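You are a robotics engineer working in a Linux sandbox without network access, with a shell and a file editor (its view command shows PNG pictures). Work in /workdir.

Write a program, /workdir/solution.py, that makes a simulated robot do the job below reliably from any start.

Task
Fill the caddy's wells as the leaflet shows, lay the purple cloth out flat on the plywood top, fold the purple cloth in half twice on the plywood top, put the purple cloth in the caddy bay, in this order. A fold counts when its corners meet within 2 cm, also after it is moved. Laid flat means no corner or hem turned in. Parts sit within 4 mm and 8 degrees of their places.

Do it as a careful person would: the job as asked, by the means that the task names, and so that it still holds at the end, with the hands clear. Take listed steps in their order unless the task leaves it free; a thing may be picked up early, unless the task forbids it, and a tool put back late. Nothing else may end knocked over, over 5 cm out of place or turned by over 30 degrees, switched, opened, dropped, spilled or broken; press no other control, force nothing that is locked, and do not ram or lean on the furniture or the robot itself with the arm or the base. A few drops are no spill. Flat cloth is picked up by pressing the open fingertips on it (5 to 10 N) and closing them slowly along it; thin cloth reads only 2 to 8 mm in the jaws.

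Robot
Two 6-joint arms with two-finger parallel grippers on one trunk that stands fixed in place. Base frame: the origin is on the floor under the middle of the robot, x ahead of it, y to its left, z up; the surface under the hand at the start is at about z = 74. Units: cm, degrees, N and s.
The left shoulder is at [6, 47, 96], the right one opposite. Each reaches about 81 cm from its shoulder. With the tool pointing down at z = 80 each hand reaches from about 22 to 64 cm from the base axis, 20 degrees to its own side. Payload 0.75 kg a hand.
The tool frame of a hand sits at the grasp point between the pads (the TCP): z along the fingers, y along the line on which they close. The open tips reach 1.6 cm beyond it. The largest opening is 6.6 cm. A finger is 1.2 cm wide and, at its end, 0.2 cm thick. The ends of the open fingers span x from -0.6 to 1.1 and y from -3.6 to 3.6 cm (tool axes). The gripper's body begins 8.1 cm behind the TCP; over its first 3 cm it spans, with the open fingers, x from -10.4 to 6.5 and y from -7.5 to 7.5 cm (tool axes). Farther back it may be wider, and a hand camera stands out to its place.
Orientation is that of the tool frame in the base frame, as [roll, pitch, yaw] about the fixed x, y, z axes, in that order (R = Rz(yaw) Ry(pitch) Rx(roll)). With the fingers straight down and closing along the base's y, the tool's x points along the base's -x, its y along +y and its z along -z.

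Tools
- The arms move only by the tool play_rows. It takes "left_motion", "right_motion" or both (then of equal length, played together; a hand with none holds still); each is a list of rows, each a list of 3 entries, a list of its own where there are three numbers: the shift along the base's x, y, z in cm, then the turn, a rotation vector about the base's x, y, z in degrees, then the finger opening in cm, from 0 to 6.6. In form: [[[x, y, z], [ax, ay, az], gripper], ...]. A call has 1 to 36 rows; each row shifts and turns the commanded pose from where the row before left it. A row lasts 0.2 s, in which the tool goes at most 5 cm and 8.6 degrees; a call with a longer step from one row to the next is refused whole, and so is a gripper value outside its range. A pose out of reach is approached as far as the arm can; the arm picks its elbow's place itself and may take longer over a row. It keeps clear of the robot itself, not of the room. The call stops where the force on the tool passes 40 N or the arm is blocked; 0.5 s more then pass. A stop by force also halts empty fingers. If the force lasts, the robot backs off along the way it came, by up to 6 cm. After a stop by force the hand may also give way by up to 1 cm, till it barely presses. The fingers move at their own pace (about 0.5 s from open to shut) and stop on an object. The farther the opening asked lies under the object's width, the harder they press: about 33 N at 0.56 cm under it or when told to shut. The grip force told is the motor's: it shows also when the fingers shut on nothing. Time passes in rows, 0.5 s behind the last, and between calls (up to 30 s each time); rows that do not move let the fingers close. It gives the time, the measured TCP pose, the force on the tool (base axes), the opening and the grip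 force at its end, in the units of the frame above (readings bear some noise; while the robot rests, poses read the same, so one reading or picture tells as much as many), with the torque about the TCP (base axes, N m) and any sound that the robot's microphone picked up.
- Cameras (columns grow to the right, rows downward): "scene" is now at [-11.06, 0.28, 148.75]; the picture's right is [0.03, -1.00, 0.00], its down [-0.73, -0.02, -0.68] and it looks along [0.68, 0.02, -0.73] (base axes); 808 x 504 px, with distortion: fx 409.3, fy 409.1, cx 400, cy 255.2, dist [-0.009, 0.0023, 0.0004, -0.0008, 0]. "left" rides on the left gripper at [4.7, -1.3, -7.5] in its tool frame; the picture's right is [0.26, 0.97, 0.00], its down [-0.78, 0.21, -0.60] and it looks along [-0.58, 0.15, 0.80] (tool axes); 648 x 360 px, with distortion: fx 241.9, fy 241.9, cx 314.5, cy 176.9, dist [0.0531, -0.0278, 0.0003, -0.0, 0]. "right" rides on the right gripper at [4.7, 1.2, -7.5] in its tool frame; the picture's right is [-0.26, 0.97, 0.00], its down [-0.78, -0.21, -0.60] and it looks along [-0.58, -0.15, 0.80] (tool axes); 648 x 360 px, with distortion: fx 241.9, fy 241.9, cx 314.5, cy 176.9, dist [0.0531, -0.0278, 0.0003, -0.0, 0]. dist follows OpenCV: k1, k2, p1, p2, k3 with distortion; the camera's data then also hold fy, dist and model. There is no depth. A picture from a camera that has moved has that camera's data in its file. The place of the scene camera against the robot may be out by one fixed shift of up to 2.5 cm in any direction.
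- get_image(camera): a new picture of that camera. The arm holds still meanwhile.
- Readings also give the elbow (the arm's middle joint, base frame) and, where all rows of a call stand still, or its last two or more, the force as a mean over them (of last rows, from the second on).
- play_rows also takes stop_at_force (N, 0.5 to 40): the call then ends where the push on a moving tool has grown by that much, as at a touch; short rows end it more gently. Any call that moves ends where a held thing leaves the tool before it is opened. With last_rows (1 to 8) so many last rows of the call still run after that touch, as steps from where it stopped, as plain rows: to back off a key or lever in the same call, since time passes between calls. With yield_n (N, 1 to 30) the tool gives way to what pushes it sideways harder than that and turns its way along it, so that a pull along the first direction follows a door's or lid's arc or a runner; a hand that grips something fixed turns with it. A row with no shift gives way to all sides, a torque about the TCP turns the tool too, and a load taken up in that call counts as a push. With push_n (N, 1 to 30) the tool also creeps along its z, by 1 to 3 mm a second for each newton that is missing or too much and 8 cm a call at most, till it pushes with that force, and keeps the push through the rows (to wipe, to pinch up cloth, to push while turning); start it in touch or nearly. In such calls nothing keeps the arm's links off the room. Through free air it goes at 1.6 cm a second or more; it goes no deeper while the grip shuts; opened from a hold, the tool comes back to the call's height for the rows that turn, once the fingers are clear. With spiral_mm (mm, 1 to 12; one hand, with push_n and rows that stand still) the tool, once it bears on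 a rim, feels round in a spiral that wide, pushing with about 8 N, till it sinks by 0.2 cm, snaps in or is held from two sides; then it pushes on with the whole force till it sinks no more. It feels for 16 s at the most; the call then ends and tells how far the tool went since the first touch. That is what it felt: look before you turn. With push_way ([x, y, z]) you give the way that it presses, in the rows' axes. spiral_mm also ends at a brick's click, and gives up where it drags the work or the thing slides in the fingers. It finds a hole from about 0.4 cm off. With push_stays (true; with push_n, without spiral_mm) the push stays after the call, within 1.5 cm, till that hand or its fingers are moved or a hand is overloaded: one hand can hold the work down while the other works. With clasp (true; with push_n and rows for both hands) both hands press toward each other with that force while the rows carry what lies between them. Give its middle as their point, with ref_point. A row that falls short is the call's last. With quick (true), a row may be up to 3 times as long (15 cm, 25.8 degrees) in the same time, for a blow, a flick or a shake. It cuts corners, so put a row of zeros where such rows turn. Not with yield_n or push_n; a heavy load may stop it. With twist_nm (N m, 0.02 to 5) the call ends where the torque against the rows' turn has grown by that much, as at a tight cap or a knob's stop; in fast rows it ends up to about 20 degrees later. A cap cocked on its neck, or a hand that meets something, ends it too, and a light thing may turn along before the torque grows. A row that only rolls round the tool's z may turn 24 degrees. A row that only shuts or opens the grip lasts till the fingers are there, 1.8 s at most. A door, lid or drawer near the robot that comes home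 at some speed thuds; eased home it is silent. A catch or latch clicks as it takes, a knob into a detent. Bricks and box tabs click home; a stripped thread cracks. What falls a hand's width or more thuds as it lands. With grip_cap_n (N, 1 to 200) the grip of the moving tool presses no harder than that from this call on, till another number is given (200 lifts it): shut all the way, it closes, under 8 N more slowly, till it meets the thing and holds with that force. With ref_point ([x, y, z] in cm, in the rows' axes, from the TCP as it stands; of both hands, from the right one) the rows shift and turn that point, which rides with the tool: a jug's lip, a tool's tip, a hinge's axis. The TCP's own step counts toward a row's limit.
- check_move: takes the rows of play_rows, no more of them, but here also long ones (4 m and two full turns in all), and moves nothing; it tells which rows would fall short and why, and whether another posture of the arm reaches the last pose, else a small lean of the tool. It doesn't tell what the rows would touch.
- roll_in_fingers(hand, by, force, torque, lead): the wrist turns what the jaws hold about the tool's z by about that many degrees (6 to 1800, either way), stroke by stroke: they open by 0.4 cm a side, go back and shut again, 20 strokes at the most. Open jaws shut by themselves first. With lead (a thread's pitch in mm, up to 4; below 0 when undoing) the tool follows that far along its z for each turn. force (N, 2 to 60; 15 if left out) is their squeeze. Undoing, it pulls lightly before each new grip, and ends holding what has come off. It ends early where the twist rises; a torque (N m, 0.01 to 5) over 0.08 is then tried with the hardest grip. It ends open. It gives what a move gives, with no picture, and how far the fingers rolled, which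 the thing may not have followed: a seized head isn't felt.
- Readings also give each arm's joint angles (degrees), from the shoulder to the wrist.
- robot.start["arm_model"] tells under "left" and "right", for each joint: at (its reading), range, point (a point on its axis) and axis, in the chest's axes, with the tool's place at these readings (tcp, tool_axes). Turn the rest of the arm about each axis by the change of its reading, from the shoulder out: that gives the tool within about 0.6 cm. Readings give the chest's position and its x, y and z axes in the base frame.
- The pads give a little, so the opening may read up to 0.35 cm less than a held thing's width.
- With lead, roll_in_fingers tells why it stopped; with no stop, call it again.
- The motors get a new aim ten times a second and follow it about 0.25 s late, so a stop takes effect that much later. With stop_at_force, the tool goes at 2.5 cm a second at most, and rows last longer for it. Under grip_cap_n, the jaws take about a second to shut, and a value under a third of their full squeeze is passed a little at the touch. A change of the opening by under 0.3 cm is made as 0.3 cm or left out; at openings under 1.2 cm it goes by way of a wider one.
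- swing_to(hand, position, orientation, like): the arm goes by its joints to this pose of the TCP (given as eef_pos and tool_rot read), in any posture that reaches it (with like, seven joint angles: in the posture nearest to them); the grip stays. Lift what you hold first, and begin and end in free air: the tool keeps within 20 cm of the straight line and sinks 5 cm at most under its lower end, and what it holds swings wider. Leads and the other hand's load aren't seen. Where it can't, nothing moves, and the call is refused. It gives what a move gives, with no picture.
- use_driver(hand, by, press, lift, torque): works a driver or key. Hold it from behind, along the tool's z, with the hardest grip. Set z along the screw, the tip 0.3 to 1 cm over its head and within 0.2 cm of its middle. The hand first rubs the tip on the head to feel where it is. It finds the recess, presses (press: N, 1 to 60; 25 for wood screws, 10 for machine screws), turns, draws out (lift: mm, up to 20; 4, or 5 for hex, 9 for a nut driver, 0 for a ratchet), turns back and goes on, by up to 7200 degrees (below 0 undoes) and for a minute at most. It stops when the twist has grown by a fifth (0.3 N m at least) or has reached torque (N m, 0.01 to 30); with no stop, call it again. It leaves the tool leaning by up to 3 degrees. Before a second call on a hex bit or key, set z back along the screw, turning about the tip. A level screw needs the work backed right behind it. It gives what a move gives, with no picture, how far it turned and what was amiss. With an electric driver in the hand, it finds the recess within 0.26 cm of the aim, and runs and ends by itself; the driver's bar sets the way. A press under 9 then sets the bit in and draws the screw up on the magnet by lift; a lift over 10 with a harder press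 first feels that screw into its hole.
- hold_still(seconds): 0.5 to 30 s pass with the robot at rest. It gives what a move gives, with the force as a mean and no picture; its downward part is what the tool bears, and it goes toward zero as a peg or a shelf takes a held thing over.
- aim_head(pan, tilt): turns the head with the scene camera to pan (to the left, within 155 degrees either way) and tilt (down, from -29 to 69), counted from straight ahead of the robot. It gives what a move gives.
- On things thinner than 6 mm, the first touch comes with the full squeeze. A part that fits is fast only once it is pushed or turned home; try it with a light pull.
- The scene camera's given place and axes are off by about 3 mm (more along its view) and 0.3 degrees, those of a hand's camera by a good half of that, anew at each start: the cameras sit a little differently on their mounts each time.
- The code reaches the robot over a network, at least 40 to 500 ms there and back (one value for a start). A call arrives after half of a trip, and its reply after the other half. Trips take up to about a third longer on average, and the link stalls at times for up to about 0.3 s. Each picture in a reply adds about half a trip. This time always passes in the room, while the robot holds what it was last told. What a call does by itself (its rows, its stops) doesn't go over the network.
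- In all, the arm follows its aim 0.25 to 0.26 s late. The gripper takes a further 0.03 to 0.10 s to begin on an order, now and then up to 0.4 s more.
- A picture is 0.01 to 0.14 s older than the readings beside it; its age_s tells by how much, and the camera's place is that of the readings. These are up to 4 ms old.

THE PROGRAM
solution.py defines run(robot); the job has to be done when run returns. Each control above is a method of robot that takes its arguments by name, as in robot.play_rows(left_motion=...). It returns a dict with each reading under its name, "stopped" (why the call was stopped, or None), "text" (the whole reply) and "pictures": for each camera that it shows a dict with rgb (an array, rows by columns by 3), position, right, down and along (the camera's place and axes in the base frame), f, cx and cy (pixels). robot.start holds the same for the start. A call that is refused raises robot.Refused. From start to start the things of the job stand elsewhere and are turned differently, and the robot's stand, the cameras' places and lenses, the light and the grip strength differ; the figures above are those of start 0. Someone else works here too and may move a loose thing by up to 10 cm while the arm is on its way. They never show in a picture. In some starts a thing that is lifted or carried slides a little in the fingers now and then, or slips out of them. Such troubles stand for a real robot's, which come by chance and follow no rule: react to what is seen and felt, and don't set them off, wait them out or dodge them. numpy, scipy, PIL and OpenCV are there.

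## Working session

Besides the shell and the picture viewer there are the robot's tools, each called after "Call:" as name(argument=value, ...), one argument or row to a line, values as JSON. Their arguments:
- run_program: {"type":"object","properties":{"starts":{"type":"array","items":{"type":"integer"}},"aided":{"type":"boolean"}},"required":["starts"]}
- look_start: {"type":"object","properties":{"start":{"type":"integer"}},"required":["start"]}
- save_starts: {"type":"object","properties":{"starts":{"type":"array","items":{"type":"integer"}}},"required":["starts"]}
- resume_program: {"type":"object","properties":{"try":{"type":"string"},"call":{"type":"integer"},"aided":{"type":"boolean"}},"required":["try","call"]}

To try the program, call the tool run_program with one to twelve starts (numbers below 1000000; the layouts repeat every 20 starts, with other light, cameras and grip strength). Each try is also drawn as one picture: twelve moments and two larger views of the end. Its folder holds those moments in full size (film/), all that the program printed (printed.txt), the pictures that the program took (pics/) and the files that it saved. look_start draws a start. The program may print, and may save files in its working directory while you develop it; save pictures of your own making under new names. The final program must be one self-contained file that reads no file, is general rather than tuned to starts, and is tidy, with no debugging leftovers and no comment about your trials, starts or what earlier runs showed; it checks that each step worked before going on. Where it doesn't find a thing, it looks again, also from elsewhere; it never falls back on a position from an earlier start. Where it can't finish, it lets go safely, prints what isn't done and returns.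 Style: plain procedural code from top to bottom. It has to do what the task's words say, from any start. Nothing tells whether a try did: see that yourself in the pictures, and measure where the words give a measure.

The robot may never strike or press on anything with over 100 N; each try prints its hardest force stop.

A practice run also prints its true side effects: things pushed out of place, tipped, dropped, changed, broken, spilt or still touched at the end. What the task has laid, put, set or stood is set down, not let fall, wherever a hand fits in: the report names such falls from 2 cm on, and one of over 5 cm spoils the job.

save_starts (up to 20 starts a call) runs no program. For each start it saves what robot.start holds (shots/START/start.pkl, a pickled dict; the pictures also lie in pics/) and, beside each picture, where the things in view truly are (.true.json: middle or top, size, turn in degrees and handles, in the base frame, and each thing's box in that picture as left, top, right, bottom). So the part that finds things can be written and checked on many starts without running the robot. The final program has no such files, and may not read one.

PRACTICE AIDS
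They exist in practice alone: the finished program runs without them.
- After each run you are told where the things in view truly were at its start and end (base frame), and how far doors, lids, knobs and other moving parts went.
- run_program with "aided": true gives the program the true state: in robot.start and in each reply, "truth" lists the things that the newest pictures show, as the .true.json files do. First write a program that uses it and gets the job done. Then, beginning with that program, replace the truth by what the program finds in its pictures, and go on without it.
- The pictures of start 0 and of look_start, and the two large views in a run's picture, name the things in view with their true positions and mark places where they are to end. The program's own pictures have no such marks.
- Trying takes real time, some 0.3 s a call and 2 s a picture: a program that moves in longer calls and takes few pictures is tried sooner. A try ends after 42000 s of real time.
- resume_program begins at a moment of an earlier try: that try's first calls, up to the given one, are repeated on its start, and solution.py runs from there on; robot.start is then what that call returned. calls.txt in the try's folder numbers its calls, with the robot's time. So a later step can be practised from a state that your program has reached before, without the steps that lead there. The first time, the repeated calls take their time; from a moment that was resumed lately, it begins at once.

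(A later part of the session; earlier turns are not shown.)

```bash
cd /workdir && cat src/main.py src/touch.py src/dev.py
```

```text
# ------------------------------------------------------------ the whole job


def measures(box, least, most):
    note("measures", box and box[2])
    return box is not None and np.all(box[2] > least) and np.all(box[2] < most)


def fold_twice(job, middle, yaw):
    """Fold the flat cloth in half and, if its layers have come out even, once more. Gives its box then, or None."""
    _gaps(job, "flat")  # DEV
    strip = box_on_top(job) if fold_once(job, middle, yaw) else None
    _gaps(job, "fold1")  # DEV
    if strip: note('STRIP', box_from_above(job, strip)[0])  # DEV
    box = fold_again(job, strip) if measures(strip, (13.3, 28.3), (16.3, 31.2)) else None
    box = box and measured_box(job, box)[0]
    _gaps(job, "fold2")  # DEV
    return box


def fold_and_stow(job):
    """Lay the cloth flat, fold it and put it in the bay, beginning anew where a step goes wrong. Gives what isn't done."""
    undone, box = "the cloth is not laid flat, folded and put in the bay", None
    for _ in range(6):
        park(job, "left")
        track_caddy(job, scene_look(job))
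        quarters = 0
        if not measures(box, 12.5, 17.5):
            flat = lay_flat(job, folding_place(job))
            note("FLAT", flat)
            if flat is None:
                break
            undone, box, quarters = "the cloth is not folded and put in the bay", fold_twice(job, *flat), 2
        if measures(box, 12.5, 17.5):
            if put_in_bay(job, box, quarters):
                if not settle_in_bay(job, box[2]):
                    return "the folded cloth doesn't lie well in the bay"
                return None if measures(box, 13.3, 16.3) else "the corners of the cloth in the bay may not meet"
            undone, box = "the folded cloth is not in the bay", box_on_top(job)
    return undone


def do_job(job):
    """Gives what isn't done, or None."""
    move_together(job, {hand: [(PARK[hand], tool_rot(0))] for hand in HANDS}, step=4.8, turn=8)
    if not find_caddy(job):
        return "nothing is done, for the caddy wasn't found"
    if job["robot"].truth: _shift(job)  # DEV
    for hand in HANDS:
        if not any(calibrate(job, hand) for _ in range(2)):
            return f"nothing is done, for the {hand} hand couldn't see the caddy"
        park(job, hand)
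    if job["v"]["skip"]: job["seated"] = set(PARTS)  # DEV
    if not fill_wells(job):
        return "the cloth is untouched, and these parts are not in their wells: " + ", ".join(sorted(set(PARTS) - job["seated"]))
    park(job, "right")
    return fold_and_stow(job)


def run(robot):
    robot = _Spy(robot)  # DEV
    job = new_job(robot)
    job["v"] = _variant(job)  # DEV
    try:
        undone = do_job(job)
        for hand in HANDS:
            park(job, hand)
    except robot.Refused as refusal:
        undone = f"the job was broken off, for a move was refused ({refusal})"
    print("Not done: " + undone if undone else "Done.")
    note("END", undone); _gaps(job, "end")


# ------------------------------------------------------ touching the cloth

THINNEST_HOLD, NEAREST_X, SHOVE_OPENING = 0.08, 27.0, 4.0
DOWNWARD = [0, 0, -1]


def fingertips(job, hand):
    pos, rot = tool_pose(job, hand)
    return pos + rot @ TIP


def holds_cloth(job, hands):
    return all(job[hand]["opening"] > THINNEST_HOLD for hand in hands)


def tip_pose(job, xy, height, rot):
    """The pose with the fingertips' lower edge at this height over the top."""
    return at_height(xy, job["table"] + height + 0.5 * abs(rot[2, 0])) - rot @ TIP, rot


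def reaching_pose(job, hand, xy, height, rot):
    """The same, with the tool leaning to or from the shoulder as far as the arm's reach demands."""
    axis = np.cross(at_height(unit(xy - SHOULDER[hand][:2]), 0), UP)
    best = (-np.inf,)
    for lean in sorted(range(-30, 88, 3), key=abs):
        pose = tip_pose(job, xy, height, rot_vec(axis * lean) @ rot)
        best = max(best, (joint_margin(joints_at(job, hand, *pose)), pose), key=lambda choice: choice[0])
        if best[0] > 1:
            break
    return best[1]


def awkwardness(job, hand, pose, opening):
    """Grows as a pose on the top gets near the joints' bounds, or the hand near anything but the cloth."""
    q = joints_at(job, hand, *pose)
    if joint_margin(q) < -2:
        return 200 - joint_margin(q)
    points = pose[0] + hand_points(opening) @ pose[1].T
    body = points[-len(BODY_POINTS):]
    room = min(clearance(job, points).min(), caddy_distance(job, points).min(),
               np.maximum(body[:, 2] - job["table"], -inside_top(job, body)).min() - 1)
    return (0.03 * abs(q[5]) + 15 * max(0, 0.5 - joint_margin(q)) + 60 * max(0, 0.8 - room)
            + 4 * max(0, PLATFORM[1][0] - points[:, 0].min()))


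def pinch_rot(job, hand, xy, azimuth, swings=(0,)):
    """The cost and the orientation of the best pinch at xy; it raises a ridge along azimuth, or one of the swings from it."""
    best = (np.inf,)
    for cost, swing, tilt in sorted((0.6 * abs(wrap(swing, 180)) + 0.5 * abs(tilt), swing, tilt)
                                    for swing in swings for tilt in range(-32, 41, 4)):
        if cost < best[0]:
            rot = tool_rot(azimuth + swing, tilt)
            best = min(best, (cost + awkwardness(job, hand, tip_pose(job, xy, 0, rot), FULL_OPEN), rot), key=lambda choice: choice[0])
    return best


def touch_down(job, poses, opening, tolerance):
    """Lower the open fingertips to just over these poses, again and again until they are true along their line of closing."""
    move_together(job, {hand: [raised(backed(pose, 2), 3)] for hand, pose in poses.items()}, dict.fromkeys(poses, opening), rest=1)
    aims = dict(poses)
    for _ in range(4):
        move_together(job, {hand: [raised(pose, 2), raised(pose, 0.6)] for hand, pose in aims.items()}, step=1.5, rest=2)
        misses = {hand: tool_pose(job, hand)[0] - pose[0] for hand, pose in poses.items()}
        note("touch", [miss.round(2).tolist() for miss in misses.values()])
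        if all(abs(misses[hand] @ pose[1][:, 1]) < tolerance and np.linalg.norm(misses[hand][:2]) < 4 * tolerance for hand, pose in poses.items()):
            break
        aims = {hand: (pos - 0.8 * misses[hand] * [1, 1, 0], rot) for hand, (pos, rot) in aims.items()}


def stroke(job, hands, force, goal, drift=(0, 0, 0)):
    """Press the fingertips on the cloth and open or close them slowly along it, while the hand goes on by drift. Gives why it stopped early, or None."""
    opening = job[hands[0]]["grip"]
    grips = np.linspace(opening, goal, 2 + int(abs(opening - goal)))[1:]
    rows = [(np.array(drift) / len(grips), np.zeros(3), grip) for grip in grips]
    return play_together(job, dict.fromkeys(hands, still_rows(opening, 1 + force // 2) + rows + still_rows(goal, 1)),
                         push_n=force, push_way=DOWNWARD, grip_cap_n=200)


def lift_off(job, poses):
    """A press leaves the hands told to be deeper than they are: raise them to these poses till that has run out."""
    for _ in range(4):
        move_together(job, {hand: [pose] for hand, pose in poses.items()}, step=2.5, rest=2)
        low = max(pose[0][2] - tool_pose(job, hand)[0][2] for hand, pose in poses.items())
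        note("lifted", [(tool_pose(job, hand)[0] - pose[0]).round(1).tolist() for hand, pose in poses.items()])
        resync(job, poses)
        if low < 0.7:
            break


def gather(job, hands, force):
    """Pinch up the cloth between the open fingertips. Gives whether they hold it."""
    if stroke(job, hands, force, 0.0):
        play_together(job, dict.fromkeys(hands, still_rows(0, 2)))
    note("gathered", [(fingertips(job, h).round(2).tolist(), job[h]["opening"], job[h]["force"].tolist()) for h in hands])
    return holds_cloth(job, hands)


def carry(job, paths, **options):
    """Move hands that hold the cloth, going on where only a part of it has slid out. Gives whether they still hold it."""
    for _ in range(4):
        if not move_together(job, paths, **options) or not holds_cloth(job, paths):
            break
        hand = next(iter(paths))
        places = np.array([pos for pos, _ in paths[hand]])
        far = np.linalg.norm(places - tool_pose(job, hand)[0], axis=1)
        near = int(np.argmin(far))
        passed = near + 1 < len(far) and far[near + 1] < np.linalg.norm(places[near + 1] - places[near])
        paths = {hand: path[near + passed:] for hand, path in paths.items()}
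    note("carried", [(fingertips(job, h).round(1).tolist(), job[h]["opening"]) for h in paths])
    return holds_cloth(job, paths)


def let_go(job, hands, way, opening):
    """Open the fingers a little and draw them off the cloth, upward and along way."""
    play_together(job, {hand: still_rows(opening, 2) for hand in hands})
    poses = {hand: aimed_pose(job, hand) for hand in hands}
    paths = {hand: [reaching_pose(job, hand, (pos + rot @ TIP)[:2] + way * far, (pos + rot @ TIP)[2] - job["table"] + high, rot)
                    for far, high in ((0.5, 2.2), (1.5, 5), (1.5, 10))] for hand, (pos, rot) in poses.items()}
    if move_together(job, paths, step=2.5):
        move_together(job, {hand: path[-1:] for hand, path in paths.items()}, step=2.5)


def slide(job, start, end, hand="left", height=0.1):
    """Press a hand's shut fingers on the cloth at start, where it is this high, and draw it along to end."""
    places = np.linspace(start, end, 4)
    paths = [[reaching_pose(job, hand, xy, height, tool_rot(azimuth)) for xy in places] for azimuth in range(-120, 121, 30)]
    path = min(paths, key=lambda poses: sum(awkwardness(job, hand, pose, 0) for pose in poses))
    cross_to(job, hand, reaching_pose(job, hand, start, height + 7, path[0][1]), 0)
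    move(job, hand, [raised(path[0], 2.5), path[0]], step=2.5)
    move(job, hand, [path[0]] * 2 + path, step=2.8, rest=1, push_n=6, push_way=DOWNWARD)
    note("slid", fingertips(job, hand) - at_height(end, job["table"]))
    pos, rot = aimed_pose(job, hand)
    move(job, hand, [reaching_pose(job, hand, (pos + rot @ TIP)[:2], height + higher, rot) for higher in (3, 9)])


def shove(job, start, yaw, swing, end, back=0.0):
    """Press the left hand's open fingertips on the cloth at start, turn it by swing and push it to end, and then back by so much."""
    azimuths = [yaw + 90 + flip + np.linspace(0, swing, 2 + int(abs(swing) / 40)) for flip in (0, -180)]
    paths = [[tip_pose(job, start, 0.3, tool_rot(azimuth)) for azimuth in turn] + [tip_pose(job, end, 0.3, tool_rot(turn[-1]))]
             for turn in azimuths]
    path = min(paths, key=lambda poses: sum(awkwardness(job, "left", pose, SHOVE_OPENING) for pose in poses))
    pressing = {"step": 2.2, "turn": 8.3, "rest": 2, "push_n": 12, "push_way": DOWNWARD}
    cross_to(job, "left", raised(path[0], 6), SHOVE_OPENING)
    move(job, "left", [raised(path[0], 2.5), path[0]], step=2.5, rest=1)
    goal = fingertips(job, "left")[:2] + end - start
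    move(job, "left", [path[0]] * 3 + path, **pressing)
    short = at_height(goal - fingertips(job, "left")[:2], 0)
    if abs(short[1]) > 0.2:
        pos, rot = aimed_pose(job, "left")
        move(job, "left", [(pos + short, rot)], **pressing)
    note("shoved", short, goal - fingertips(job, "left")[:2], vec_rot(tool_pose(job, "left")[1] @ path[-1][1].T))
    if back:
        _flaps(job, "over", ["left"], 0, True)  # DEV
        pos, rot = aimed_pose(job, "left")
        move(job, "left", [(pos - [0, back, 0], rot)], **pressing)
    pose = aimed_pose(job, "left")
    move(job, "left", [raised(pose, 3), raised(pose, 9)], rest=2)
    resync(job, ["left"])


# DEV-ONLY
import pickle as _pickle, time as _time
_REC = []
_T0 = _time.time()
_LOG = [None]
DEV_LIMIT = 380


def note(*a):
    if _LOG[0] is None:
        _LOG[0] = open('log.txt', 'a')
    t = _REC[-1]['t'] if _REC else 0
    print('[%d %.0f %.0f]' % (len([r for r in _REC if r['name'] != 'start']), t, _time.time() - _T0),
          *[np.round(x, 2).tolist() if isinstance(x, (np.ndarray, float, np.floating)) else x for x in a], file=_LOG[0], flush=True)


class _Spy:
    def __init__(self, robot):
        self._r = robot
        self.start = robot.start
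        self.Refused = robot.Refused
        self.truth = {}
        self._f = open('rec.pkl', 'wb')
        self._keep('start', {}, robot.start)

    def _keep(self, name, k, r):
        d = {a: b for a, b in r.items() if a != 'pictures'}
        d['pictures'] = {c: {a: b for a, b in p.items() if a != 'rgb'} for c, p in (r.get('pictures') or {}).items()}
        rec = dict(name=name, args=k, reply=d, t=r.get('t', _REC[-1]['t'] if _REC else 0), real=_time.time() - _T0)
        for t in r.get('truth') or []:
            self.truth[t['name']] = t
        _REC.append(rec)
        _pickle.dump(rec, self._f)
        self._f.flush()

    def __getattr__(self, name):
        fn = getattr(self._r, name)

        def call(**k):
            r = fn(**k)
            self._keep(name, k, r)
            return r
        return call


_NAMES = {'tin': 'wax tin', 'blue': 'pocket lube can', 'green': 'tyre sealant bottle', 'red': 'chrome polish bottle', 'teal': 'visor spray bottle', 'orange': 'touch-up paint bottle', 'white': 'spare bulb case'}


def _shift(job):
    if 'shift' not in job:
        T = job['robot'].truth
        if 'care kit caddy' not in T: return np.zeros(3)
        job['shift'] = job['caddy']['pos'] - at_height(T['care kit caddy']['centre'], 74)
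    return job['shift']


def part_error(job, name, pos, rot):
    t = job['robot'].truth.get(_NAMES[name])
    if not t: return None
    return (pos + rot[:, 2] * PARTS[name][-1][2] / 2 - _shift(job) - t['centre']).round(2).tolist(), t['tilt'], round(wrap(heading(rot[:, 0]) - t['yaw'] - 90, part_symmetry(name) or 1e-3))


def well_error(job, name):
    T = job['robot'].truth
    if _NAMES[name] not in T or 'care kit caddy' not in T: return None
    t, c = T[_NAMES[name]], T['care kit caddy']
    local = rot_z(-c['yaw'] - 90) @ (np.array(t['centre']) - c['centre']) - [*WELLS[name][0], PARTS[name][-1][2] / 2 - 1.1]
    return local.round(2).tolist(), t['tilt'], round(wrap(t['yaw'] - c['yaw'], part_symmetry(name) or 1e-3)), 'caddy', c['centre'][:2], c['yaw']


_LAYOUTS = {0: [45.9, 27.6], 1: [45.6, 29.3], 2: [45.5, 37.0], 3: [39.1, 26.7], 4: [45.1, 33.6], 5: [37.9, 32.3], 6: [42.4, 11.0], 7: [36.8, 22.0], 8: [52.5, 27.5], 9: [46.6, 23.2], 10: [47.3, 30.5], 11: [46.6, 36.1], 12: [46.9, 21.9], 13: [53.2, 22.3], 14: [48.6, 28.3], 15: [36.0, 13.9], 16: [48.1, 30.4], 17: [47.9, 20.8], 18: [43.3, 26.2], 19: [51.8, 28.7]}


def _layout(job):
    t = job['robot'].truth.get('purple cloth')
    return min(_LAYOUTS, key=lambda k: np.linalg.norm(np.subtract(_LAYOUTS[k], t['centre'][:2]))) if t else 0


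def _corners(job):
    t = job['robot'].truth.get('purple cloth')
    return None if not t else np.array(t['own_corners']) + _shift(job)


def _see(job, share, span, idle):
    c = _corners(job)
    if c is None: return note('SEE', share, span, idle)
    t = job['robot'].truth['purple cloth']
    note('SEE', share, span, idle, 'open', t['lies_open'], 'top', t['top_z'], c.round(1), 'sides', np.linalg.norm(c - np.roll(c, 1, 0), axis=1).round(1))


def _spots(job, spots):
    c = _corners(job)
    if c is None: return
    for h, s in spots.items():
        d = np.linalg.norm(c[:, :2] - s, axis=1)
        note('SPOT', h, s, 'to corners', d.round(2))


def _gaps(job, tag):
    c = _corners(job)
    if c is None: return
    note('GAPS', tag, [round(float(np.linalg.norm(c[i] - c[j])), 1) for i, j in ((0, 1), (2, 3), (0, 3), (1, 2), (0, 2), (1, 3))], c.round(1), 'top', job['robot'].truth['purple cloth']['top_z'])


def _peek(job, tag, hands=()):
    for h in hands: hand_look(job, h)
    scene_look(job)
    _gaps(job, tag)
    note('PEEK', tag, [(h, fingertips(job, h).round(1).tolist(), job[h]['opening']) for h in HANDS])


def _closeups(job, hand, xy, yaw, tag):
    rot = pinch_rot(job, hand, xy, yaw, range(0, 360, 15))[1]
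    close_outline(job, hand, xy, 22, rot)
    _gaps(job, tag)


def _flaps(job, tag, hands, yaw, look=False):
    if look:
        for h in hands: hand_look(job, h)
        scene_look(job)
    c = _corners(job)
    if c is None: return
    for h in hands:
        tip = fingertips(job, h)
        local = np.c_[turned(c[:, :2] - tip[:2], -yaw), c[:, 2] - 74.1]
        near = np.argsort(np.linalg.norm(local[:, :2], axis=1))[:2] if len(hands) > 1 else range(4)
        note('FLAPS', tag, h, 'tip', tip.round(1), 'hold', job[h]['opening'], ' '.join('%s%s' % ('ABCD'[k], local[k].round(1).tolist()) for k in sorted(near)), 'top', job['robot'].truth['purple cloth']['top_z'])


def _corner_truth(job, xy):
    c = _corners(job)
    if c is None: return
    k = np.argmin(np.linalg.norm(c[:, :2] - xy, axis=1))
    note('   true', 'ABCD'[k], 'off %.2f high %.1f' % (np.linalg.norm(c[k, :2] - xy), c[k, 2] - 74.1), c[k, :2] - xy)


def _curling(job, edge):
    hand_look(job, 'left')
    c = _corners(job)
    pos, rot = tool_pose(job, 'left')
    outer = pos + rot @ (TIP + [0, job['left']['opening'] / 2, 0])
    note('CURLING outer', outer - [0, edge, 74], 'force', job['left']['force'], 'corner', c is not None and c[np.argmax(c[:, 1])] - [outer[0], edge, 74.1],
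         'edge err', job['robot'].truth and edge - _shift(job)[1] - job['robot'].truth.get('plywood top', {'top': [0, np.nan]})['top'][1] - 65)


def _numbered(job):
    c = _corners(job)
    if c is None: return
    ways = np.degrees(np.arctan2(*(c - c.mean(0))[:, 1::-1].T))
    note('   numbered', ''.join('ABCD'[np.argmin(np.abs(wrap(ways - job['facing'] - 90 * k)))] for k in range(4)))
```

```bash
cd /workdir && cat src/clothsee.py
```

```text
# -------------------------------------------------------- seeing the cloth

CLOTH_SIDE = 30.0
HALF = CLOTH_SIDE / 2


def neutral_of(cam):
    """The camera's colour cast, read from the grey things in the picture."""
    values = tints(cam, 0)[::3, ::3].reshape(-1, 2)
    neutral = np.zeros(2)
    for width in (0.2, 0.12, 0.08):
        near = values[np.linalg.norm(values - neutral, axis=1) < width]
        if len(near) > 100:
            neutral = np.median(near, 0)
    return neutral.astype(np.float32)


def purple_mask(cam):
    """The pixels of the largest purple thing in the picture."""
    red, blue = np.moveaxis(tints(cam, neutral_of(cam)), 2, 0)
    loose = cv2.morphologyEx(((blue > 0.08) & (red > 0.03)).astype(np.uint8), cv2.MORPH_OPEN, np.ones((2, 2), np.uint8))
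    loose = np.roll(loose, (-1, -1), (0, 1)) | loose
    loose &= ((blue > 0.08) & (red > 0.03))
    count, labels = cv2.connectedComponents(cv2.morphologyEx(loose, cv2.MORPH_CLOSE, np.ones((3, 3), np.uint8)))
    sure = np.bincount(labels[(blue > 0.3) & (red > 0.14) & (red < blue + 0.15)], minlength=count)
    sure[0] = 0
    return ndimage.binary_fill_holes((sure > max(40, 0.15 * sure.max()))[labels]).astype(np.uint8)


def outline_of(cam, z):
    """The cloth's outline on the level plane z: points 0.25 cm apart, anticlockwise; None if it isn't in view."""
    smooth = cv2.GaussianBlur(cv2.resize(purple_mask(cam) * 255, None, fx=3, fy=3, interpolation=cv2.INTER_LINEAR), (0, 0), 1.2)
    contours, _ = cv2.findContours((smooth > 110).astype(np.uint8), cv2.RETR_EXTERNAL, cv2.CHAIN_APPROX_NONE)
    if not contours:
        return None
    points = on_plane(cam, (max(contours, key=cv2.contourArea)[:, 0] - 1) / 3, z)[:, :2]
    if cv2.contourArea(points.astype(np.float32), True) < 0:
        points = points[::-1]
    points = ndimage.gaussian_filter1d(points, 1.5, axis=0, mode="wrap")
    along = np.r_[0, np.cumsum(np.linalg.norm(np.roll(points, -1, 0) - points, axis=1))]
    steps = np.arange(0, along[-1], 0.25)
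    return np.stack([np.interp(steps, along[:-1], points[:, k], period=along[-1]) for k in (0, 1)], 1)


def area_of(outline):
    return cv2.contourArea(outline.astype(np.float32))


def middle_of(outline):
    moments = cv2.moments(outline.astype(np.float32))
    return np.array([moments["m10"], moments["m01"]]) / max(moments["m00"], 1e-6)


def tips_of(outline, arm=3.5, bluntest=142):
    """The outline's outward corners: place, opening angle and the direction into the cloth."""
    span = int(arm / 0.25)
    ahead, behind = np.roll(outline, -span, 0) - outline, np.roll(outline, span, 0) - outline
    angle = np.degrees(np.arctan2(ahead[:, 0] * behind[:, 1] - ahead[:, 1] * behind[:, 0], np.sum(ahead * behind, 1))) % 360
    found = np.flatnonzero((angle == ndimage.minimum_filter1d(angle, span + 1, mode="wrap")) & (angle < bluntest))
    return [{"xy": outline[k], "angle": float(angle[k]), "inward": heading(ahead[k]) + angle[k] / 2, "index": int(k)}
            for k in found]


def squares_for(outline, seen):
    """Where the cloth would lie with its flaps opened, as middles and yaws: the likeliest first, then those nearly as likely."""
    tangent = np.roll(outline, -4, 0) - np.roll(outline, 4, 0)
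    tangent /= np.maximum(np.linalg.norm(tangent, axis=1, keepdims=True), 1e-6)
    found = []
    for yaw in np.arange(-45, 45, 1.0):
        points, along = turned(outline, -yaw), np.abs(turned(tangent, -yaw))
        choices = []
        for values, slant in zip(points.T, along.T):
            shifts = np.array([values.min() + HALF, values.max() - HALF])[:, None] + np.outer([1, -1], np.arange(-0.2, 1.5, 0.1))
            beyond = np.abs(values - shifts[..., None]) - HALF
            on_hems = 0.25 * np.sum(np.exp(-(beyond / 0.7) ** 2) * (slant < 0.3) * seen - np.clip(beyond - 0.8, 0, 3), -1)
            choices.append([(merits.max(), tried[np.argmax(merits)]) for merits, tried in zip(on_hems, shifts)])
        found += [(a + b, yaw, x, y) for a, x in choices[0] for b, y in choices[1]]
    found.sort(reverse=True)
    return [(turned([x, y], yaw), yaw) for score, yaw, x, y in found
            if score > found[0][0] - 5 and not 0 < abs(wrap(yaw - found[0][1], 90)) < 5]


def normals_of(outline, span=12):
    ahead = np.roll(outline, -span, 0) - np.roll(outline, span, 0)
    return turned(ahead / np.maximum(np.linalg.norm(ahead, axis=1, keepdims=True), 1e-6), -90)


def lacks_of(outline, middle, yaw):
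    """How far each point of the outline has to move outward to get to this square's hems."""
    points, normals = turned(outline - middle, -yaw), turned(normals_of(outline), -yaw)
    return np.maximum(np.min((HALF - np.sign(normals) * points) / np.maximum(np.abs(normals), 1e-3), 1), 0)


def depths_in(outline, points):
    contour = outline.astype(np.float32)
    return np.array([cv2.pointPolygonTest(contour, (float(x), float(y)), True) for x, y in points])


def edge_along(points, axis, expected, across, span):
    """Where on an axis an edge lies, read within span of a place across it, from the points nearest to that; nan if it isn't seen."""
    off = np.abs(points[:, 1 - axis] - across)
    near = np.flatnonzero((np.abs(points[:, axis] - expected) < 2.0) & (off < span))
    return np.median(points[near[np.argsort(off[near])[:32]], axis]) if len(near) >= 8 else np.nan


def look_at_cloth(job):
    """The cloth's outline as the head sees it with the hands out of the way; None if it isn't found."""
    rot = tool_rot(np.clip(heading(-aimed_pose(job, "left")[1][:, 0]), -60, 60))
    cross_to(job, "left", (PARK["left"] + [4, 0, -2], rot), rest=2)
    resync(job, ["left"])
    cam = scene_look(job)
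    return outline_of(cam, job["table"] + 0.2)


def close_outline(job, hand, target, distance, rot):
    """The cloth's outline in the hand's camera, which looks at target; which of its points are true edges; and the picture."""
    poses = [viewing_pose(job, hand, at_height(target, job["table"]), distance, tool_rot(heading(-rot[:, 0]), tilt))
             for tilt in sorted(range(-30, 41, 5), key=abs)]
    cross_to(job, hand, max(poses, key=lambda pose: min(joint_margin(joints_at(job, hand, *pose)), 2)), FULL_OPEN, rest=2)
    resync(job, [hand])
    return outline_in_hand(job, hand)


def outline_in_hand(job, hand):
    cam = hand_look(job, hand)
    outline = outline_of(cam, job["table"] + 0.2)
    if outline is None:
        return np.zeros((0, 2)), np.zeros(0, bool), cam
    cam["hidden"] = cv2.dilate(cam["hidden"], np.ones((7, 7), np.uint8))
    seen = visible(cam, project(cam, np.c_[outline, np.full(len(outline), job["table"] + 0.2)]))
    return outline, ndimage.minimum_filter1d(seen, 5, mode="wrap"), cam


def edge_in_hand(job, cam, x, covered):
    """The y of the top's left edge at x, as this picture shows it to both sides of the cloth, which may cover so much of each."""
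    expected, offsets = left_edge(job, x), np.arange(-3, 3.01, 0.1)
    places = lattice(x + np.r_[-13:-covered:0.3, covered:16:0.3], expected + offsets, [job["table"]])
    pixels = project(cam, places).reshape(-1, len(offsets), 2)
    pixels = pixels[visible(cam, pixels).all(1)]
    if len(pixels) < 8:
        note("edge unseen")
        return expected
    woodiness = np.median(sample(tints(cam, 0), pixels) @ unit(WOOD_TINT), 0)
    fall = -ndimage.gaussian_filter1d(woodiness, 2, order=1)[10:-10]
    note("edge", offsets[10 + np.argmax(fall)], fall.max(), len(pixels))
    return expected + offsets[10 + np.argmax(fall)] * (fall.max() > 0.012)
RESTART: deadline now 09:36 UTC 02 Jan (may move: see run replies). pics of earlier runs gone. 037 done
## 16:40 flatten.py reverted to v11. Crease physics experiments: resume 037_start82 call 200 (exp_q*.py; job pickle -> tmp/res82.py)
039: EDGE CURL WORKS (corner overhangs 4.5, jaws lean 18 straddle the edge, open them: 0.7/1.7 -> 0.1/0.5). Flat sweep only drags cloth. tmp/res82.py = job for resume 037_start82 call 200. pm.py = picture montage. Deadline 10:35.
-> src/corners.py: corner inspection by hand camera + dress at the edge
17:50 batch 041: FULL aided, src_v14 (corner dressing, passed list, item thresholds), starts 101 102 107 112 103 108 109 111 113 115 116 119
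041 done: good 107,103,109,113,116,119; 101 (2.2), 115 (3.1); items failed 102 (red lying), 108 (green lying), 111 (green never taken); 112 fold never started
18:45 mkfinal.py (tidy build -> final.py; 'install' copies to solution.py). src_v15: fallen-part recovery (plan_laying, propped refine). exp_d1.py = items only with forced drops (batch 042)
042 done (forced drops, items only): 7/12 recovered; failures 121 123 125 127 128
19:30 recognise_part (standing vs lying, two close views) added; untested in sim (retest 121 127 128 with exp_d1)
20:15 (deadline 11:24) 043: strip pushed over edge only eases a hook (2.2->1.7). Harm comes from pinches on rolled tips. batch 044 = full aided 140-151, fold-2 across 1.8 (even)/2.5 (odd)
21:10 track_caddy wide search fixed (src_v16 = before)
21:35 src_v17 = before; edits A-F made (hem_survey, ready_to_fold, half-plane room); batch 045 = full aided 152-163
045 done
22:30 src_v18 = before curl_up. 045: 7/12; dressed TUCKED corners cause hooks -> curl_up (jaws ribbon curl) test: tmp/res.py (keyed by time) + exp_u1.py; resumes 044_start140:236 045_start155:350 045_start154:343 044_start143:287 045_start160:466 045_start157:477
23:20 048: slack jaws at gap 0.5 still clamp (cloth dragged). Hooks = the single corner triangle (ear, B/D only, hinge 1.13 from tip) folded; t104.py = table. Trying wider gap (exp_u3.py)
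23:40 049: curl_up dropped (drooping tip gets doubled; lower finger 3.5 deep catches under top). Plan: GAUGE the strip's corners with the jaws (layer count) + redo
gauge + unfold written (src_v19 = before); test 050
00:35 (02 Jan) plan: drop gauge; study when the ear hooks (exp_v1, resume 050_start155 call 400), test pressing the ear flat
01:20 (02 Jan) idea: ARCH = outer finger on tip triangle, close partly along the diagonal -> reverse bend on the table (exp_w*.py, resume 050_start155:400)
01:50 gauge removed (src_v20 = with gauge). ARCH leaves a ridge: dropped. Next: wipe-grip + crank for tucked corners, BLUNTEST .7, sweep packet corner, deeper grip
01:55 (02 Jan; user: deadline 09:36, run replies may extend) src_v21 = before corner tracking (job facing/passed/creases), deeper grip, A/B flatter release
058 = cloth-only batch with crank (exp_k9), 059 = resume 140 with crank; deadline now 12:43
```

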